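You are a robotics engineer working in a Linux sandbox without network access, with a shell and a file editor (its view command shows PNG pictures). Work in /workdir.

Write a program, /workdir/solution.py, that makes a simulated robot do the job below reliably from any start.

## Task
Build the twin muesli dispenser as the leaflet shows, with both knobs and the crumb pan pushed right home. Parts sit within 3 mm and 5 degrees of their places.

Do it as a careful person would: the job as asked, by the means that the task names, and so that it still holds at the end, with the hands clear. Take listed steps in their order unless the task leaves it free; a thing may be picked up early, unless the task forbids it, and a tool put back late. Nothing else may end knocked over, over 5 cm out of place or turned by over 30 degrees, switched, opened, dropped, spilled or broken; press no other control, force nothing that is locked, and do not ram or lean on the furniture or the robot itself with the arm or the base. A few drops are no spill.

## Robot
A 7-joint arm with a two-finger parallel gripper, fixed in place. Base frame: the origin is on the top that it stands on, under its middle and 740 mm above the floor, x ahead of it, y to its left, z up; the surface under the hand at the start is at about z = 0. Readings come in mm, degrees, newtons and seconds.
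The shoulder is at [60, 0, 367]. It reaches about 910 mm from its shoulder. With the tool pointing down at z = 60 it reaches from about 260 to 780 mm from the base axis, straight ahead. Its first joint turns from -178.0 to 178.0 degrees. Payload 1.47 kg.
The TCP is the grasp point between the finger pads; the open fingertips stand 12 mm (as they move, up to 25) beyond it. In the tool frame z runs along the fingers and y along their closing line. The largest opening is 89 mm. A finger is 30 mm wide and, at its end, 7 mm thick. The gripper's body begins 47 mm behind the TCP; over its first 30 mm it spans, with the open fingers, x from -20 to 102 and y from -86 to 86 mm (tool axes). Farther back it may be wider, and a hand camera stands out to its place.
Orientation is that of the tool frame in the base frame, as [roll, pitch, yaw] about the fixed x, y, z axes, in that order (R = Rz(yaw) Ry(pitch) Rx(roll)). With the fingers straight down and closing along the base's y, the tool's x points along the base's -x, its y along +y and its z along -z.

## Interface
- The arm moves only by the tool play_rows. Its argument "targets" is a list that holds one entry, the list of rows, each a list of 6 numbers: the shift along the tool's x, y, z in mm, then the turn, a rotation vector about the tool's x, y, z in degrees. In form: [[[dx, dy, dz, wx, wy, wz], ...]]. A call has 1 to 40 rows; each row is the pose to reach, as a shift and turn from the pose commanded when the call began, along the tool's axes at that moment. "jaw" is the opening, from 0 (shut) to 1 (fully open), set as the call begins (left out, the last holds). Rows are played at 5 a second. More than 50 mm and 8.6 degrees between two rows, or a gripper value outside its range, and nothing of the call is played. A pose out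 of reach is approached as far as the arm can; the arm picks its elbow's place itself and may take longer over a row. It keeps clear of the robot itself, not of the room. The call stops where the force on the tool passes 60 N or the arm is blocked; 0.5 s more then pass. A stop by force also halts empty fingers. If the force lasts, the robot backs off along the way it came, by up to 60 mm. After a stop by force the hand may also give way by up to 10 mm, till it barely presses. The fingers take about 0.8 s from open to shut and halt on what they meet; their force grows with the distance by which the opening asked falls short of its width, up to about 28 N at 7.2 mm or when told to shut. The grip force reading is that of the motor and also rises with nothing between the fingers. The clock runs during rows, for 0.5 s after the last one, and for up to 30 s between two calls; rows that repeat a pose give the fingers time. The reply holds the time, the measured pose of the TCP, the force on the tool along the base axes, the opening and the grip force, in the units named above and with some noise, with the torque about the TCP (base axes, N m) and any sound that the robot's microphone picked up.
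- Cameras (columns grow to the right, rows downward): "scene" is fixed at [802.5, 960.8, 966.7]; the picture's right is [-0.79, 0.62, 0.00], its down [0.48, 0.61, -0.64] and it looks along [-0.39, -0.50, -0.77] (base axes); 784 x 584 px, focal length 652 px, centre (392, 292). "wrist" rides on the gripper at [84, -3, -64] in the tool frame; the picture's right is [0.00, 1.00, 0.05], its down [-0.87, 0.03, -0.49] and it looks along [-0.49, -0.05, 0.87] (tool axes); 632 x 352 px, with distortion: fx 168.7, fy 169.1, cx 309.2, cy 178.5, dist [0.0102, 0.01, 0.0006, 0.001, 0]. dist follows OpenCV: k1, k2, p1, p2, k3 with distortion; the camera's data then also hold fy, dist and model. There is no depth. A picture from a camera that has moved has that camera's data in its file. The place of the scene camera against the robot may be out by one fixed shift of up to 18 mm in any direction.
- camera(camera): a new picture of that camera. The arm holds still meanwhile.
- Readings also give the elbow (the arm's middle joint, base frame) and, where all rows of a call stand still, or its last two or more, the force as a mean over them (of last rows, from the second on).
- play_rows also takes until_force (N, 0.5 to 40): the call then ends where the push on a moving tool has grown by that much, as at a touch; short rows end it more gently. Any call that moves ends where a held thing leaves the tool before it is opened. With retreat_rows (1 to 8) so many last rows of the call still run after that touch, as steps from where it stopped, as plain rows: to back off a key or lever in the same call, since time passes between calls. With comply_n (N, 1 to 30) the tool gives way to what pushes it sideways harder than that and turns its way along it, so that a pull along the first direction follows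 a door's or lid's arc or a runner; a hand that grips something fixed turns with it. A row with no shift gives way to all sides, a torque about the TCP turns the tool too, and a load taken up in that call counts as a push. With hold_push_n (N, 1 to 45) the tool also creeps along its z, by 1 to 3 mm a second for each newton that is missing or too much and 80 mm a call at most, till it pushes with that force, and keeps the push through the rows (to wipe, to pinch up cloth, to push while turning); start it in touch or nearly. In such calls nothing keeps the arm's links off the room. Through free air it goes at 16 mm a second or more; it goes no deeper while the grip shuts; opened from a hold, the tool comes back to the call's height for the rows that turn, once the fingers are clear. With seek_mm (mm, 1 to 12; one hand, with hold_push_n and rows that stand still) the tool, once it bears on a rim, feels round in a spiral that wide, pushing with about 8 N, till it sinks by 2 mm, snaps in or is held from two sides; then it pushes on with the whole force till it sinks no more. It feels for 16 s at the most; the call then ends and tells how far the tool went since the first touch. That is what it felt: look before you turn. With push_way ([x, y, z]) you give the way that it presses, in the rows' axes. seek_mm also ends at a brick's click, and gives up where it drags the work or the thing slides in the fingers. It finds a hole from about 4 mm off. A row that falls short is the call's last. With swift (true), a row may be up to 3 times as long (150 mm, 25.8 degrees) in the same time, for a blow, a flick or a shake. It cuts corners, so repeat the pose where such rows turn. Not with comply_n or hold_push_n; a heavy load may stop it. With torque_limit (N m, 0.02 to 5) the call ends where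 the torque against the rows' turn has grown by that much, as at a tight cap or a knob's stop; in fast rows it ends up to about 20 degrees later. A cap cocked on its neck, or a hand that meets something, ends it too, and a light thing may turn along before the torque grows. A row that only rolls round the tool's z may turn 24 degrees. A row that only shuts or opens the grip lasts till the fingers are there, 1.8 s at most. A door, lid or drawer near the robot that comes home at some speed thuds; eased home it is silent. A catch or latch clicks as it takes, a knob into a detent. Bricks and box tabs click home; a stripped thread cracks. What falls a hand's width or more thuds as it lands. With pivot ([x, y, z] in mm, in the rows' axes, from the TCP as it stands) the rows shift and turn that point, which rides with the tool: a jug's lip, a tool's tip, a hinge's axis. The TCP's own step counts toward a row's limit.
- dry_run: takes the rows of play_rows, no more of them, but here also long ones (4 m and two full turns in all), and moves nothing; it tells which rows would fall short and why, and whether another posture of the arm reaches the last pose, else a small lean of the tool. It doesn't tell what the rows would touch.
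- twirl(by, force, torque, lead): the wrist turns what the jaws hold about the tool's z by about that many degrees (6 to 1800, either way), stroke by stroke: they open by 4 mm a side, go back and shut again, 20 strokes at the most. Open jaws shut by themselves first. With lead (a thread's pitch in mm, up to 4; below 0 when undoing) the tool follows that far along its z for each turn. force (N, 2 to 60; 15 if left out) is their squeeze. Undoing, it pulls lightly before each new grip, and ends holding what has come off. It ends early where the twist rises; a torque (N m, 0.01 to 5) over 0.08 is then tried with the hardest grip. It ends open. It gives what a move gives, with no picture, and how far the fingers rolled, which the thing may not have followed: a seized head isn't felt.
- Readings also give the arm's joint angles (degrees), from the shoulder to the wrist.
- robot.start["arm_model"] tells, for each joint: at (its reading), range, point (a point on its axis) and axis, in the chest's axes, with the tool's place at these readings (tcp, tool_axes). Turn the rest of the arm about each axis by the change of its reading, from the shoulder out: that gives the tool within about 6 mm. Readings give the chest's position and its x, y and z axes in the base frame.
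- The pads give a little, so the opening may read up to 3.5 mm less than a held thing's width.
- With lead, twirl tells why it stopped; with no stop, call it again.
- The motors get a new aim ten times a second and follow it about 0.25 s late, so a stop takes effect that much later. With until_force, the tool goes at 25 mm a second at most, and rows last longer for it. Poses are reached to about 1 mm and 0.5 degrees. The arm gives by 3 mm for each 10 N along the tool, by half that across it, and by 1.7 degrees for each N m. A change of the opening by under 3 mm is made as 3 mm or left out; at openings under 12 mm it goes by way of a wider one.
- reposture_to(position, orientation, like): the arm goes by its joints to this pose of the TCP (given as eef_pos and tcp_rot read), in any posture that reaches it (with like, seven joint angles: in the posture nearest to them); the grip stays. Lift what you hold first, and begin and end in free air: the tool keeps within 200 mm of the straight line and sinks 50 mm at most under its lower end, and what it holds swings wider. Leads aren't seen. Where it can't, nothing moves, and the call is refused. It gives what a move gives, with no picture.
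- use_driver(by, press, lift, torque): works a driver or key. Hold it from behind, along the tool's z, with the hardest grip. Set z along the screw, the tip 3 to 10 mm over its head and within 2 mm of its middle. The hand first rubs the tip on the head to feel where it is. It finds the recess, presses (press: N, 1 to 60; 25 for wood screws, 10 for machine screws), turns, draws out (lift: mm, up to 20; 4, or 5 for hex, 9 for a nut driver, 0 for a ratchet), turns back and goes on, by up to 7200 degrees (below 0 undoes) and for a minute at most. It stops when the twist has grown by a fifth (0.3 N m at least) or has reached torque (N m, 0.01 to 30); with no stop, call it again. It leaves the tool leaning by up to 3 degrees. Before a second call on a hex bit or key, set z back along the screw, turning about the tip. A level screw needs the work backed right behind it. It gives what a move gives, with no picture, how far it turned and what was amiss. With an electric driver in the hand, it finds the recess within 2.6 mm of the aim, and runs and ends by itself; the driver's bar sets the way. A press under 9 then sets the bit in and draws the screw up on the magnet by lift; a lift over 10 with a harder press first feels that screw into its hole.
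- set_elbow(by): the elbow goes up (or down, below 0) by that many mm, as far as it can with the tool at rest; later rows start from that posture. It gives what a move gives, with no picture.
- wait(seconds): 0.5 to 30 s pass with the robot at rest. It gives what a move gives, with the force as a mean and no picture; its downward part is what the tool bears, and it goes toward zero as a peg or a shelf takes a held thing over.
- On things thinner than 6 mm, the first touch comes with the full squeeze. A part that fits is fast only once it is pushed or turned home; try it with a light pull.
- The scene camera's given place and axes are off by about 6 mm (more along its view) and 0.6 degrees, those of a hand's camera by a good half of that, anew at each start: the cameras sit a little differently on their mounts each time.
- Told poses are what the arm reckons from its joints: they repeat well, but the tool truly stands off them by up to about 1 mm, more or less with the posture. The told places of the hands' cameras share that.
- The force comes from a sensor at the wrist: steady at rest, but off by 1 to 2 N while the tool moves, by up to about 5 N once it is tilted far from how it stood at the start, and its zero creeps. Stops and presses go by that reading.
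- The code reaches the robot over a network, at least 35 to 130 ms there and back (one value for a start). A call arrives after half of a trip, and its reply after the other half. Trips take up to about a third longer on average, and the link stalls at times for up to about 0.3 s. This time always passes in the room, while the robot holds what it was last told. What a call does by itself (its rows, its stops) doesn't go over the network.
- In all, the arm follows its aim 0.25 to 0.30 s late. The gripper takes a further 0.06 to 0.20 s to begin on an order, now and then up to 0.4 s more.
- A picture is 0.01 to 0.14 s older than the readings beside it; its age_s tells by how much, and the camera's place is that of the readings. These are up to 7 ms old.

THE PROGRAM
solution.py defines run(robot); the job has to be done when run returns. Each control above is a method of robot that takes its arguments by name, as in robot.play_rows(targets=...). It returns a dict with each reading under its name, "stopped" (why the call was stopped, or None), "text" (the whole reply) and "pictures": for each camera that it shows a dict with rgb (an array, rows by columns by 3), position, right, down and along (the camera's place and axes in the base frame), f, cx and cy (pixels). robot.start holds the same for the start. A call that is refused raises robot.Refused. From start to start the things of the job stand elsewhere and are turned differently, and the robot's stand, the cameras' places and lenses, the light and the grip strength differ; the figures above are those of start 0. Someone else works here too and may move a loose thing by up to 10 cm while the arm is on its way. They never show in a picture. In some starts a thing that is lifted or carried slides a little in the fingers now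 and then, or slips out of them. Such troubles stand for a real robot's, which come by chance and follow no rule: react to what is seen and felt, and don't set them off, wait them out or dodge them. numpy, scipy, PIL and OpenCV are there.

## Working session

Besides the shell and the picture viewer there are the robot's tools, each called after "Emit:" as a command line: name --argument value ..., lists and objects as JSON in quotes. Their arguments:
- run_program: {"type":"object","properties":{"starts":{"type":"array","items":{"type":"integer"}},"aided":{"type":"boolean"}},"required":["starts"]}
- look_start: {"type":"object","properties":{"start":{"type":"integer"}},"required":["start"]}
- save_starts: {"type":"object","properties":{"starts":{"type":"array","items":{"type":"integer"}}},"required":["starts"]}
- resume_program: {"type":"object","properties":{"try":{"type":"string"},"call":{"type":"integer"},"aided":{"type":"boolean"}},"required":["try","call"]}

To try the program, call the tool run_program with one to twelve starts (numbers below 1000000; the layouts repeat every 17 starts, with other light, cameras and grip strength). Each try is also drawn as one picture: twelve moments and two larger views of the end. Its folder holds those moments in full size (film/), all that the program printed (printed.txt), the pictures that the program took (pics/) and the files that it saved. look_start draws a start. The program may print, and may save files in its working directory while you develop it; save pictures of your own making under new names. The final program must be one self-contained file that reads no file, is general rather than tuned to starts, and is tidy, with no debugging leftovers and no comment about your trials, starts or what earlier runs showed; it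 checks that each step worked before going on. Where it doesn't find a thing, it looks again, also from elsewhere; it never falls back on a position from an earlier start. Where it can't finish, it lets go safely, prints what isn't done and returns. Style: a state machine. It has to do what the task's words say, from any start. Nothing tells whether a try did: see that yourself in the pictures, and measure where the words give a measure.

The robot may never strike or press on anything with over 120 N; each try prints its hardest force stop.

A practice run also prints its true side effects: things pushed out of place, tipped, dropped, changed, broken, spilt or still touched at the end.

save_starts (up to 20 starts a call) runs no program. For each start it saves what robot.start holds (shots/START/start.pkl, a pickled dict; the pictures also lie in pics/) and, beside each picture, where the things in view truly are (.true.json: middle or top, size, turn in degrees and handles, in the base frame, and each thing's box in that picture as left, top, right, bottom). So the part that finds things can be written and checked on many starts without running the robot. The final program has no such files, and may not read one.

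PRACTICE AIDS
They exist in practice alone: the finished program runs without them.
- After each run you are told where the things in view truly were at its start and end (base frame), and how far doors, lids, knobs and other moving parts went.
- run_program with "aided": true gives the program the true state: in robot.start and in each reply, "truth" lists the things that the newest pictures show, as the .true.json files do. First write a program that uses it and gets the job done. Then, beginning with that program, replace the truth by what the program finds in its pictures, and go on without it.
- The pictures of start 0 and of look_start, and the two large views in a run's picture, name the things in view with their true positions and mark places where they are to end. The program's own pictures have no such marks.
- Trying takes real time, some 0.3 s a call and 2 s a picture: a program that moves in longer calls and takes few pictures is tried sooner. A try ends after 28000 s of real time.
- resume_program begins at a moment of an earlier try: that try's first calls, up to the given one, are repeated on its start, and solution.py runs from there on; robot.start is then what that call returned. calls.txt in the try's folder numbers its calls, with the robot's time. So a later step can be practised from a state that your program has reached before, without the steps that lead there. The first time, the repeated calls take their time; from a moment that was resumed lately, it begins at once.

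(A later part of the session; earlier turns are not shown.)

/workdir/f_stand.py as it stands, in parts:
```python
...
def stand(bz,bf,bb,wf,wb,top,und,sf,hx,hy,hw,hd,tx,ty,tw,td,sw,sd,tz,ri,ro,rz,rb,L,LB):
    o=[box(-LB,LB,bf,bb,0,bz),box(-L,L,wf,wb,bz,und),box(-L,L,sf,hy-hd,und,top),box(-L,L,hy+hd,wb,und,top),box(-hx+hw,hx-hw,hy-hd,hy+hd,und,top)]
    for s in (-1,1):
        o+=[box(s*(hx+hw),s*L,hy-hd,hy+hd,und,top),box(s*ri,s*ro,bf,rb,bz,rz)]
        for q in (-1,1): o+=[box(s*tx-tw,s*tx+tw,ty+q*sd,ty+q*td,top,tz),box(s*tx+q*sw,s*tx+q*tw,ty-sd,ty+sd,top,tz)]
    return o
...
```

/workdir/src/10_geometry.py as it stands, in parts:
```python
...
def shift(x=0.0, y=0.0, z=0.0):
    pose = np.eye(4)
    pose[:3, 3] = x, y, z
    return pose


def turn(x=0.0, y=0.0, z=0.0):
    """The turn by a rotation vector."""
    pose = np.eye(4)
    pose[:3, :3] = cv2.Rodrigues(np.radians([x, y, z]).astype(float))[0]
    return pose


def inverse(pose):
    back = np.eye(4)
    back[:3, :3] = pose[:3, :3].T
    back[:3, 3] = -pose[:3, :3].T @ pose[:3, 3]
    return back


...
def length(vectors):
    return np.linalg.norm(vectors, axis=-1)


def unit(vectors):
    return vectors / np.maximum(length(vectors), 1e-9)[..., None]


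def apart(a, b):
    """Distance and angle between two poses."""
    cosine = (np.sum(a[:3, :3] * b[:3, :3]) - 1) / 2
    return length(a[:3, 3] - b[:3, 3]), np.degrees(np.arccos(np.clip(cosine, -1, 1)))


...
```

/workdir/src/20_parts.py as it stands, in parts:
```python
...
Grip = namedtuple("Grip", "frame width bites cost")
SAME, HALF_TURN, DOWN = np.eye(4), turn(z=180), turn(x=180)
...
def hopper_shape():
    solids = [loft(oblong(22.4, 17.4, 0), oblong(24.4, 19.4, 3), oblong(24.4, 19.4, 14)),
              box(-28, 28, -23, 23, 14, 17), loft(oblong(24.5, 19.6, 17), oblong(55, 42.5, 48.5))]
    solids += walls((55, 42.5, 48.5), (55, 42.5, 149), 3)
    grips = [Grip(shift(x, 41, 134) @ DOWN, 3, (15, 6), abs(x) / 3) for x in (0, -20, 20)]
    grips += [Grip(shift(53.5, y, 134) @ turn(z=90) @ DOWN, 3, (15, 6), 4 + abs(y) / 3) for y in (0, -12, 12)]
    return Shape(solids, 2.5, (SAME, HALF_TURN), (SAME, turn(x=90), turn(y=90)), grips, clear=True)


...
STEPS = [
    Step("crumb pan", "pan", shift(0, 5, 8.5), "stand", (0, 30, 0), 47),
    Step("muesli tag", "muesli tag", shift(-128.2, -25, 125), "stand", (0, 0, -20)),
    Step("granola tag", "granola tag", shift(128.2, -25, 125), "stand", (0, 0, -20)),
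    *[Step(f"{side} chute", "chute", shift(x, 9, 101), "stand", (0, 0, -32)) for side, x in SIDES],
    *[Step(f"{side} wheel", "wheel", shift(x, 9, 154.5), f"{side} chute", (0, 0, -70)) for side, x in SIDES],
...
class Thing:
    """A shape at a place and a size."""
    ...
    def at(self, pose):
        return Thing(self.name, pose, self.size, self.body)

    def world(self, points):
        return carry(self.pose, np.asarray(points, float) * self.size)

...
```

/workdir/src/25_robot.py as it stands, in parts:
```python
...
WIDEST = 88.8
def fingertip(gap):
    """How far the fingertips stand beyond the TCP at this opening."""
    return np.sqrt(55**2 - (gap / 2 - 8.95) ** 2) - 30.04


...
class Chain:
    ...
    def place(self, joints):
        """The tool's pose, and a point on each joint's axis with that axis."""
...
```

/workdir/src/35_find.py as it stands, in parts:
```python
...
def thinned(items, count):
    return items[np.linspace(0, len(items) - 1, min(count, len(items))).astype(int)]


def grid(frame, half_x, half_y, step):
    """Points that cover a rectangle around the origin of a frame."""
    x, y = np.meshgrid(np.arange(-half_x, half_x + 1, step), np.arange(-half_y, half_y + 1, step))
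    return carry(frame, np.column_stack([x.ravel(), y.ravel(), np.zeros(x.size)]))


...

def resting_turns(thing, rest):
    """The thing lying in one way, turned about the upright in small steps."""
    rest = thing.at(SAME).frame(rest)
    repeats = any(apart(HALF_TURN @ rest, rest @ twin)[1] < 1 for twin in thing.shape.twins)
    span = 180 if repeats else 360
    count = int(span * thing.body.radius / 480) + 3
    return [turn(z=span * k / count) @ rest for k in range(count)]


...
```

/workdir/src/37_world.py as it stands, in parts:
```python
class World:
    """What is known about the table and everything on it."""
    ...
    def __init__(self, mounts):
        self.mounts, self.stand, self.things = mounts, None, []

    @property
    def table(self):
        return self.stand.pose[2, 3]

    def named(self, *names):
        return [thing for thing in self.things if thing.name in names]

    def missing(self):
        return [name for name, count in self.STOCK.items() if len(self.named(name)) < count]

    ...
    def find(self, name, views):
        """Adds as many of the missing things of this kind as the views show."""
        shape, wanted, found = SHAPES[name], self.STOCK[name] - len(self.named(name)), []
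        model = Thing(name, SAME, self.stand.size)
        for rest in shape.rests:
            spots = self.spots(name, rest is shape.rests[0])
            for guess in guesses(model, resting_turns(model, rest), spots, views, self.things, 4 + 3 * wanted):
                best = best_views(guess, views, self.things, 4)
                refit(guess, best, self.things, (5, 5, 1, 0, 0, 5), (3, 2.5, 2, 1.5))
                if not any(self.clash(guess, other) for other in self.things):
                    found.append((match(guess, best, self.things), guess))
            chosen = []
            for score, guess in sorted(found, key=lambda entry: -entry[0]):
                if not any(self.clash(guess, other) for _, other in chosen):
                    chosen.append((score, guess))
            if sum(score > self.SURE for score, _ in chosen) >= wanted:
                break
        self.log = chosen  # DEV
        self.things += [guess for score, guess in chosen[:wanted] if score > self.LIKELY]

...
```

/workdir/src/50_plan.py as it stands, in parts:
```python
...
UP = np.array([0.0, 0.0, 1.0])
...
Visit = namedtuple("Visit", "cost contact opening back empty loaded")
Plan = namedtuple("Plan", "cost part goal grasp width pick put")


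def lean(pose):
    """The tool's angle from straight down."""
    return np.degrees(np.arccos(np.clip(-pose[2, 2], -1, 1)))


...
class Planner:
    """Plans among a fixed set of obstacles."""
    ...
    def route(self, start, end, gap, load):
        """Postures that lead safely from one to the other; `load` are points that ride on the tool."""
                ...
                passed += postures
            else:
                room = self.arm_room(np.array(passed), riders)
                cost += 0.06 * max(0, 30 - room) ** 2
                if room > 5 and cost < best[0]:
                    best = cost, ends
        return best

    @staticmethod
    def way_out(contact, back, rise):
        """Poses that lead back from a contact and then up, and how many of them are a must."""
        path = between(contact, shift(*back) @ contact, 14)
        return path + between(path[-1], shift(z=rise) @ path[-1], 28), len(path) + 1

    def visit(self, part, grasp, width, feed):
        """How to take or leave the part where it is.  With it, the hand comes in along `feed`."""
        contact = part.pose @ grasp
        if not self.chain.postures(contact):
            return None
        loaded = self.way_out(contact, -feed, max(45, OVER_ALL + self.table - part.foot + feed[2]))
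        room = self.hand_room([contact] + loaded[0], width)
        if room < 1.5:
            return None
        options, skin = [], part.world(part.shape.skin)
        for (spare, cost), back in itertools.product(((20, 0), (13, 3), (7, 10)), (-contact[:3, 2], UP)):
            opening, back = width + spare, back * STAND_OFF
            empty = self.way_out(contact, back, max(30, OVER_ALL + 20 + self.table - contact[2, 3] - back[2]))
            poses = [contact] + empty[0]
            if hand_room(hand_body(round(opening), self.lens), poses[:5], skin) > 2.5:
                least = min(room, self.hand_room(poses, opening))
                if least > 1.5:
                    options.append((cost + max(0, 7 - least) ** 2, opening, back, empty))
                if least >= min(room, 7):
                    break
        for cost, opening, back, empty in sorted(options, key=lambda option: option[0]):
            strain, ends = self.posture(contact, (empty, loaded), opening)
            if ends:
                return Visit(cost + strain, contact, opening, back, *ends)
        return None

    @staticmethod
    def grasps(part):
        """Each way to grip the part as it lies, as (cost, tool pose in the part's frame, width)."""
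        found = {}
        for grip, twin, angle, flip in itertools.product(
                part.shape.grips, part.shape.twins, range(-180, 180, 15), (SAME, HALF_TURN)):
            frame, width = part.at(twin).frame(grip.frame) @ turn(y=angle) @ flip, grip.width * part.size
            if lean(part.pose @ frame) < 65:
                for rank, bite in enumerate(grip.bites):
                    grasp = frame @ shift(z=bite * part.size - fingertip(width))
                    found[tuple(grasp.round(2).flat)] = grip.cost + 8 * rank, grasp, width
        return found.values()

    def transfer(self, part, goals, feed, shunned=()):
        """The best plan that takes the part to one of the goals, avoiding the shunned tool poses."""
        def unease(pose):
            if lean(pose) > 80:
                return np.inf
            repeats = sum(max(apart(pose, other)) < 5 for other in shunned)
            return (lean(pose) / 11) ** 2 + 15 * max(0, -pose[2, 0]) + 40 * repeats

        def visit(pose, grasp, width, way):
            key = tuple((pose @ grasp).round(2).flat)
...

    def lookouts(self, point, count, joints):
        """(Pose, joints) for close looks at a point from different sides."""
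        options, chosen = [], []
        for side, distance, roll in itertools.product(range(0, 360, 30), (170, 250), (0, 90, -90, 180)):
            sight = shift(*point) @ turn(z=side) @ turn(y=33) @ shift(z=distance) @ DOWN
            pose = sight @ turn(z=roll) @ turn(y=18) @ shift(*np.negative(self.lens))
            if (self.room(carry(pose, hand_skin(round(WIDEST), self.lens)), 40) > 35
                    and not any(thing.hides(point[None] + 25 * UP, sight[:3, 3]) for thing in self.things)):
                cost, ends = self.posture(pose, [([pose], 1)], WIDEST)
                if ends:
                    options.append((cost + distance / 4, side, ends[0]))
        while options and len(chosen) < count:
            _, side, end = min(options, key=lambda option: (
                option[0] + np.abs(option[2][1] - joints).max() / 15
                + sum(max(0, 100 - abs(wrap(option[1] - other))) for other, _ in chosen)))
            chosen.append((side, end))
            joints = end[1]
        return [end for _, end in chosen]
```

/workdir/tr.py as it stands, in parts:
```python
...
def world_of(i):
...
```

```bash
cd /workdir && python3 - <<'EOF'
s=open('src/20_parts.py').read()
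s=s.replace('(0, 30, 0), 47)','(0, 24, 0), 55)')
s=s.replace('''for y in (0, -12, 12)]
''','''for y in (0, -12, 12)]
    grips += [Grip(shift(z=-4) @ turn(z=angle), width, (14, 6), 20) for angle, width in ((0, 38.8), (90, 48.8))]
''')
open('src/20_parts.py','w').write(s)
s=open('src/50_plan.py').read()
a=s.index("    @staticmethod\n    def grasps"); b=s.index("    def lookouts")
s=s[:a]+'''    @staticmethod
    def grasps(part, skews):
        """Each way to grip the part as it lies: (cost, width, tool pose to take it, to hold it).

        The poses are in the part's frame.  They differ where the pads come at it
        askew, so that it turns square to them as it is lifted.
        """
        found = {}
        for grip, twin, angle, flip, skew in itertools.product(
                part.shape.grips, part.shape.twins, range(-180, 180, 15), (SAME, HALF_TURN), skews):
            frame, width = part.at(twin).frame(grip.frame) @ turn(y=angle) @ flip, grip.width * part.size
            if lean(part.pose @ frame) < 65:
                for rank, bite in enumerate(grip.bites):
                    depth = shift(z=bite * part.size - fingertip(width))
                    take = frame @ turn(x=skew) @ depth
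                    found[tuple(take.round(2).flat)] = grip.cost + 8 * rank + 2 * abs(skew), width, take, frame @ depth
        return found.values()

    def transfer(self, part, goals, feed, shunned, skews=(0,)):
        """The best plan that takes the part to one of the goals, avoiding the shunned tool poses."""
        def unease(pose):
            repeats = sum(max(apart(pose, other)) < 5 for other in shunned)
            return (lean(pose) / 11) ** 2 + 15 * max(0, -pose[2, 0]) + 40 * repeats

        def visit(pose, grasp, width, way):
            key = tuple((pose @ grasp).round(2).flat)
            if key not in visits:
                visits[key] = self.visit(part.at(pose), grasp, width, way)
            return visits[key]

        options, visits, best = [], {}, None
        for cost, width, take, hold in self.grasps(part, skews):
            cost += unease(part.pose @ take)
            for goal in goals:
                if lean(goal @ hold) < 80:
                    blind = 30 * max(0, (goal @ hold)[:2, 0] @ unit(feed)[:2])
                    options.append((cost + unease(goal @ hold) + blind, goal, width, take, hold))
        for cost, goal, width, take, hold in sorted(options, key=lambda option: option[0]):
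            if cost + 3 >= cost_of(best):
                break
            pick = visit(part.pose, take, width, -30 * UP)
            put = cost + cost_of(pick) < cost_of(best) and visit(goal, hold, width, feed)
            if cost + cost_of(pick) + cost_of(put) < cost_of(best):
                best = Plan(cost + pick.cost + put.cost, part, goal, width, take, hold, pick, put)
        return best

'''+s[b:]
s=s.replace('"cost part goal grasp width pick put")\n','''"cost part goal width take hold pick put")


def cost_of(plan):
    return plan.cost if plan else 1000.0
''').replace("((20, 0), (13, 3), (7, 10))","((20, 0), (13, 3), (7, 10), (30, 5))").replace("opening, back = width + spare,","opening, back = min(width + spare, WIDEST),")
s+='''

class Strategy:
    """Decides which part is moved next, and where to."""

    EASY = 45

    def __init__(self, arm, world):
        self.arm, self.world = arm, world
        self.shunned = []  # tool poses at which something went wrong
        self.cleared = []  # poses of parts that will stay within reach

    def planner(self, without=None, things=None):
        things = [thing for thing in things or self.world.things if thing is not without]
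        return Planner(self.arm, things, self.world.table)

    def fitting(self, part, step, planner):
        feed = self.world.feed(step)
        seat = shift(*-unit(feed) * step.short) @ self.world.seat(step)
        return planner.transfer(part, [seat @ twin for twin in part.shape.twins], feed, self.shunned)

    def at_its_turn(self, part, step):
        """A planner for the time when all else up to this kind of part is fitted."""
        last = max(k for k, other in enumerate(STEPS) if other.part == part.name)
        fitted = [Thing(other.part, self.world.seat(other), part.size)
                  for other in STEPS[:last + 1] if other is not step]
        gone = {thing.name for thing in fitted} - {part.name}
        return self.planner(part, fitted + [thing for thing in self.world.things if thing.name not in gone])

    def parking(self, part, step):
        """A plan that sets the part down where it can be gripped well for its step."""
        now, later, best = self.planner(part), self.at_its_turn(part, step), None
        spots = self.world.free_spots(part)
        room = np.minimum(cKDTree(now.points[:, :2]).query(spots[:, :2])[0] - part.body.radius, 90)
        worth = room - np.abs(length((spots - self.arm.chain.shoulder)[:, :2]) - 430) / 4
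        worth[room < 10] = -np.inf
        lying = max(part.shape.rests, key=lambda rest: max(
            rest[2, :3] @ (part.pose @ twin)[2, :3] for twin in part.shape.twins))
        for _ in range(4):
            if cost_of(best) < 500 or worth.max(initial=-np.inf) == -np.inf:
                break
            spot = spots[worth.argmax()]
            worth[length(spots - spot) < 90] = -np.inf
            goals = []
            for rest in part.shape.rests[:1] + [lying] * (lying is not part.shape.rests[0]):
                for pose in resting_turns(part, rest, 45):
                    parked = part.at(shift(*spot) @ pose)
                    if cost_of(self.fitting(parked, step, later)) < 1.5 * self.EASY:
                        goals += [parked.pose @ twin for twin in part.shape.twins]
            best = now.transfer(part, goals, -20 * UP, self.shunned, (0, -15, 15))
        return best

    def next_move(self, steps):
        """The next plan with its step; without one if it only moves a part to a better place."""
        for step in steps if "crumb pan" in self.world.seated else []:
            for part in self.world.loose(step.part) if step.part in ("hopper", "lid") else []:
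                if step.part != steps[0].part and not any(max(apart(part.pose, pose)) < 12 for pose in self.cleared):
                    self.cleared.append(part.pose)
                    if cost_of(self.fitting(part, step, self.at_its_turn(part, step))) > 1.5 * self.EASY:
                        plan = self.parking(part, step)
                        if plan:
                            return plan, None

        due, parts = [step for step in steps if step.part == steps[0].part], self.world.loose(steps[0].part)
        plans = [[self.fitting(part, step, planner) for step in due]
                 for part, planner in zip(parts, map(self.planner, parts))]
        pairings = [[(plans[k][j], due[j]) for k, j in zip(order, range(len(due)))]
                    for order in itertools.permutations(range(len(parts)))]
        pairing = min(pairings, key=lambda pairs: sum(cost_of(plan) for plan, _ in pairs))
        plan, step = min(pairing, key=lambda pair: cost_of(pair[0]))
        if plan:
            return plan, step

        # Nothing fits as it lies: move such a part, or else a neighbour that is in the way.
        movable = [(part, step) for step in steps for part in self.world.loose(step.part)
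                   if any(length(part.middle - other.middle) < 200 for other in parts)]
        for part, step in dict(movable).items():
            plan = self.parking(part, step)
            if plan:
                break
        return plan, None
'''
open('src/50_plan.py','w').write(s)
s=open('src/35_find.py').read()
s=s.replace('''def resting_turns(thing, rest):
    """The thing lying in one way, turned about the upright in small steps."""''','''def resting_turns(thing, rest, step):
    """The thing lying in one way, turned about the upright in steps of so many degrees."""''').replace("count = int(span * thing.body.radius / 480) + 3","count = round(span / step)")
open('src/35_find.py','w').write(s)
s=open('src/37_world.py').read()
s=s.replace("resting_turns(model, rest)","resting_turns(model, rest, 480 / (shape.body.radius + 10))")
s=s.replace('''mounts, None, []
''','''mounts, None, []
        self.seated = {}  # the fitted parts, by the labels of their steps
        self.footprints = []  # points that are known to be on the table
''')
s=s.replace('''    def missing(self):''','''    def loose(self, name):
        return [thing for thing in self.named(name) if thing not in self.seated.values()]

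    def seat(self, step):
        return self.stand.frame(step.seat)

    def feed(self, step):
        return self.stand.pose[:3, :3] @ step.feed * self.stand.size

    def free_spots(self, part):
        """Places where the part would be well on the table."""
        spots = grid(self.stand.pose, 600, 300, 20)
        sides = ConvexHull(np.vstack(self.footprints)[:, :2]).equations
        return spots[(spots[:, :2] @ sides[:, :2].T + sides[:, 2]).max(1) < -0.7 * part.body.radius]

    def missing(self):''')
open('src/37_world.py','w').write(s)
EOF
cat > t_plan.py <<'EOF'
from tr import *
for i in map(int,sys.argv[1:]):
    arm,T,st=world_of(i); w=World(arm.mounts); w.stand,w.things=st,T; w.footprints=[t.world(t.body.corners) for t in T]; q=arm.joints; t0=time.time(); print(i,end=': ')
    S=Strategy(arm,w)
    for n in range(20):
        steps=[s for s in STEPS if s.label not in w.seated]
        if not steps: break
        r,step=S.next_move(steps)
        if r:
            p=r.part
            a=S.planner().route(q,r.pick.empty[1],r.pick.opening,np.zeros((0,3)))
            b=S.planner(p).route(r.pick.loaded[1],r.put.loaded[1],r.width,p.at(inverse(r.hold)).world(thinned(p.shape.skin,300))); q=r.put.empty[1]
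            if r.cost>30 or not a or not b or not step: print(('' if step else 'PARK ')+f"{p.name[:4]} {r.cost:.0f}(w{r.width/p.size:.0f} L{lean(r.pick.contact):.0f},{lean(r.put.contact):.0f};{r.pick.cost:.0f},{r.put.cost:.0f} j5 {r.pick.empty[1][4]:.0f})",f"[{len(a) if a else 'X'}{len(b) if b else 'X'}]",end=' ')
        else: step=steps[0]; p=w.loose(step.part)[0]; print(step.part,'NONE',end=' ')
        if step: p.pose=w.seat(step); w.seated[step.label]=p
        else: p.pose=r.goal
    print('t',round(time.time()-t0),flush=True)
EOF
export OMP_NUM_THREADS=1 OPENBLAS_NUM_THREADS=1; timeout 560 python3 t_plan.py 0 1 2 3 4 5 6 14 > a.txt 2>&1 & timeout 560 python3 t_plan.py 7 8 9 10 11 12 15 16 > b.txt 2>&1; wait; cat a.txt b.txt
```

```text
0: PARK lid 25(w22 L30,30;1,1 j5 -5) [11] chut 36(w56 L30,30;18,3 j5 -162) [22] t 45
1: PARK lid 53(w22 L45,45;7,4 j5 52) [13] knob 33(w32 L15,15;11,9 j5 19) [11] t 34
2: t 18
3: chut 37(w46 L15,15;16,6 j5 164) [12] PARK whee 74(w56 L21,15;29,2 j5 -30) [21] t 45
4: PARK lid 25(w22 L30,30;0,2 j5 -1) [11] PARK whee 51(w56 L15,0;11,0 j5 2) [21] PARK knob 31(w32 L15,15;19,1 j5 11) [12] knob 47(w32 L0,0;5,11 j5 -10) [22] hopp 58(w3 L60,30;7,2 j5 -7) [22] t 55
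5: whee 32(w56 L15,15;3,26 j5 -13) [11] t 30
6: chut 37(w3 L15,15;10,3 j5 163) [22] t 42
14: PARK lid 0(w22 L0,0;0,0 j5 0) [11] PARK hopp 2(w3 L0,0;1,0 j5 -0) [11] knob 40(w32 L30,30;10,4 j5 -54) [11] t 144
7: t 24
8: PARK lid 50(w22 L45,45;5,4 j5 64) [13] whee 50(w56 L15,15;30,16 j5 -21) [21] PARK hopp 56(w49 L15,0;3,1 j5 2) [12] hopp 59(w3 L60,30;8,2 j5 -34) [33] t 59
9: whee 39(w56 L0,0;34,5 j5 163) [21] lid 54(w22 L45,45;7,5 j5 18) [11] t 27
10: whee 49(w56 L15,15;4,26 j5 19) [21] knob 33(w32 L15,15;8,11 j5 25) [11] t 48
11: chut 37(w3 L15,15;10,3 j5 165) [12] whee 34(w56 L0,0;29,5 j5 0) [21] t 27
12: chut 42(w3 L15,15;15,3 j5 -163) [11] t 70
15: t 24
Traceback (most recent call last):
  File "/workdir/t_plan.py", line 3, in <module>
    arm,T,st=world_of(i); w=World(arm.mounts); w.stand,w.things=st,T; w.footprints=[t.world(t.body.corners) for t in T]; q=arm.joints; t0=time.time(); print(i,end=': ')
             ~~~~~~~~^^^
  File "/workdir/tr.py", line 53, in world_of
    T=truths([json.load(open(f))['things'] for f in glob.glob(f'shots/{i}/pics/*.true.json')])
  File "/workdir/tr.py", line 16, in truths
    size=[t for t in T.values() if 'stand' in t['name']][0]['size'][0]/320
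         ~~~~~~~~~~~~~~~~~~~~~~~~~~~~~~~~~~~~~~~~~~~~~~~^^^
IndexError: list index out of range
```

```bash
cd /workdir && wc -l src/*.py && cat build.py && cat src/00_head.py src/10_geometry.py
```

```text
   17 src/00_head.py
  182 src/10_geometry.py
  180 src/20_parts.py
  136 src/25_robot.py
  175 src/30_vision.py
  117 src/35_find.py
  134 src/37_world.py
   75 src/40_arm.py
  313 src/50_plan.py
 1329 total
import glob,sys
s='\n\n'.join(open(f).read() for f in sorted(glob.glob('/workdir/src/*.py'))+sys.argv[1:])
open('/workdir/solution.py','w').write(s); compile(s,'s','exec'); print(len(s.splitlines()),'lines')
"""Builds the twin muesli dispenser.

The parts are found by fitting edge models to the pictures of both cameras.
Grasps and paths are planned against those models, every part is fed into its
seat by feel, and each step is checked before the next.  The job itself is the
state machine `Job` at the end of this file.

Units: mm, degrees, newtons.  Poses are 4x4 matrices in the base frame.
"""
import functools
import itertools
from collections import Counter, namedtuple

import cv2
import numpy as np
from scipy.spatial import ConvexHull, cKDTree
from scipy.spatial.transform import Rotation
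# --------------------------------------------------------------------------
# Poses and solids
# --------------------------------------------------------------------------

def shift(x=0.0, y=0.0, z=0.0):
    pose = np.eye(4)
    pose[:3, 3] = x, y, z
    return pose


def turn(x=0.0, y=0.0, z=0.0):
    """The turn by a rotation vector."""
    pose = np.eye(4)
    pose[:3, :3] = cv2.Rodrigues(np.radians([x, y, z]).astype(float))[0]
    return pose


def inverse(pose):
    back = np.eye(4)
    back[:3, :3] = pose[:3, :3].T
    back[:3, 3] = -pose[:3, :3].T @ pose[:3, 3]
    return back


def carry(pose, points):
    return np.asarray(points, float) @ pose[:3, :3].T + pose[:3, 3]


def turn_vector(pose):
    return Rotation.from_matrix(pose[:3, :3]).as_rotvec(degrees=True)


def heading(pose):
    return np.degrees(np.arctan2(pose[1, 0], pose[0, 0]))


def wrap(angle):
    return (angle + 180.0) % 360.0 - 180.0


def length(vectors):
    return np.linalg.norm(vectors, axis=-1)


def unit(vectors):
    return vectors / np.maximum(length(vectors), 1e-9)[..., None]


def apart(a, b):
    """Distance and angle between two poses."""
    cosine = (np.sum(a[:3, :3] * b[:3, :3]) - 1) / 2
    return length(a[:3, 3] - b[:3, 3]), np.degrees(np.arccos(np.clip(cosine, -1, 1)))


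def between(a, b, step, degrees=8.0):
    """Evenly spaced poses after a, up to b."""
    distance, angle = apart(a, b)
    count = int(max(1, np.ceil(distance / step - 1e-6), np.ceil(angle / degrees)))
    vector = turn_vector(inverse(a) @ b)
    return [shift(*(b[:3, 3] - a[:3, 3]) * k / count) @ a @ turn(*vector * k / count)
            for k in range(1, count + 1)]


def box(x0, x1, y0, y1, z0, z1):
    return np.array(list(itertools.product((x0, x1), (y0, y1), (z0, z1))), float)


def oblong(half_x, half_y, z, corner=0.0):
    """The corners of a level rectangle, rounded if `corner` gives a radius."""
    angles = np.radians(np.linspace(0, 90, 6) if corner else [0])
    return np.array([(sx * (half_x - corner + corner * np.cos(a)),
                      sy * (half_y - corner + corner * np.sin(a)), z)
                     for sx in (-1, 1) for sy in (-1, 1) for a in angles])


def circle(radius, z, sides=32):
    angles = np.arange(sides) * 2 * np.pi / sides
    return np.column_stack([radius * np.cos(angles), radius * np.sin(angles), np.full(sides, z)])


def loft(*rings):
    return np.vstack(rings)


def walls(low, high, thickness):
    """The four walls of a tube between two rectangles, each (half x, half y, z)."""
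    solids = []
    for axis, side in itertools.product((0, 1), (-1, 1)):
        rings = loft(*[oblong(x - inset, y - inset, z)
                       for x, y, z in (low, high) for inset in (0, thickness)])
        solids.append(rings[rings[:, axis] * side > 0])
    return solids


class Body:
    """A union of convex solids, each given by its corners."""

    def __init__(self, solids):
        self.solids = [np.asarray(solid, float) for solid in solids]
        self.hulls = [ConvexHull(solid) for solid in self.solids]
        faces = [hull.equations[np.unique(hull.equations.round(3), axis=0, return_index=True)[1]]
                 for hull in self.hulls]
        self.planes = np.vstack(faces)
        self.first_plane = np.cumsum([0] + [len(f) for f in faces[:-1]])
        self.corners = np.vstack(self.solids)
        self.wrapping = np.unique(ConvexHull(self.corners).equations.round(3), axis=0)
        self.middle = (self.corners.min(0) + self.corners.max(0)) / 2
        self.radius = length(self.corners - self.middle).max()

    def distance(self, points):
        """A lower bound of each point's distance from the body; below zero inside."""
        heights = points @ self.planes[:, :3].T + self.planes[:, 3]
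        return np.maximum.reduceat(heights, self.first_plane, axis=-1).min(-1)

    def hides(self, points, eye):
        """Which of the points the body hides from the eye."""
        start = points @ self.planes[:, :3].T + self.planes[:, 3] + 0.08
        slope = (eye - points) @ self.planes[:, :3].T
        slope[np.abs(slope) < 1e-9] = 1e-9
        crossing = -start / slope
        enters = np.maximum.reduceat(np.where(slope < 0, crossing, 0), self.first_plane, axis=1)
        leaves = np.minimum.reduceat(np.where(slope > 0, crossing, 1), self.first_plane, axis=1)
        return (enters < leaves).any(1)

    def edges(self):
        """Each edge as (index of one corner, of the other, both faces' normals)."""
        offset = 0
        for hull in self.hulls:
            normals = hull.equations[:, :3]
            for face, neighbours in enumerate(hull.neighbors):
                for k, other in enumerate(neighbours):
                    if other > face and normals[face] @ normals[other] < 0.9999:
                        a, b = np.delete(hull.simplices[face], k) + offset
                        yield a, b, normals[face], normals[other]
            offset += len(hull.points)

    def skin(self, spacing):
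        """Points that cover the body's surface."""
        points = []
        for hull in self.hulls:
            for triangle in hull.points[hull.simplices]:
                n = int(np.ceil(length(triangle - np.roll(triangle, 1, 0)).max() / spacing * 1.5))
                i, j = np.triu_indices(n + 1)
                points.append(np.column_stack([i, j - i, n - j]) / n @ triangle)
        rims = [np.linspace(self.corners[a], self.corners[b],
                            int(length(self.corners[a] - self.corners[b]) / spacing * 1.5) + 2)
                for a, b, _, _ in self.edges()]
        points = np.vstack([self.corners] + rims + points)
        return points[np.unique((points / spacing).round(), axis=0, return_index=True)[1]]


class Outline:
    """Points along the edges of a body, to be matched with edges in pictures."""

    def __init__(self, body, spacing):
        rows = []
        for a, b, one, other in body.edges():
            span = length(body.corners[a] - body.corners[b])
            count = int(min(round(span / spacing + 0.2), 12 + span / spacing / 4))
            rows += [(a, b, (k + 0.5) / count, *one, *other) for k in range(count)]
        rows = np.array(rows)
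        a, b = body.corners[rows[:, 0].astype(int)], body.corners[rows[:, 1].astype(int)]
        points, ways = a + (b - a) * rows[:, 2:3], unit(b - a)
        one, other = rows[:, 3:6], rows[:, 6:9]

        # Edges inside the union, or where two solids join flush, do not show.
        angles = (np.arange(24) + 0.5) * np.pi / 12
        around = (np.cos(angles)[:, None, None] * one
                  + np.sin(angles)[:, None, None] * np.cross(ways, one))
        filled = (body.distance(points + 0.2 * around) < 0).sum(0)
        sharp = np.sum(one * other, 1) < np.cos(np.radians(25))
        shows = np.where(sharp, (filled != 12) & (filled < 24), filled <= 12)
        keep = np.flatnonzero(shows)
        keep = keep[np.sort(np.unique(points[keep].round(1), axis=0, return_index=True)[1])]
        self.rows = rows[keep]
        self.points, self.ways, self.sharp = points[keep], ways[keep], sharp[keep]
        self.one, self.other = one[keep], other[keep]

    def showing(self, eye):
        """Which points lie on a sharp edge or on the silhouette of a round face."""
        sight = eye - self.points
        return self.sharp | (np.sum(sight * self.one, 1) * np.sum(sight * self.other, 1) < 0)
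```

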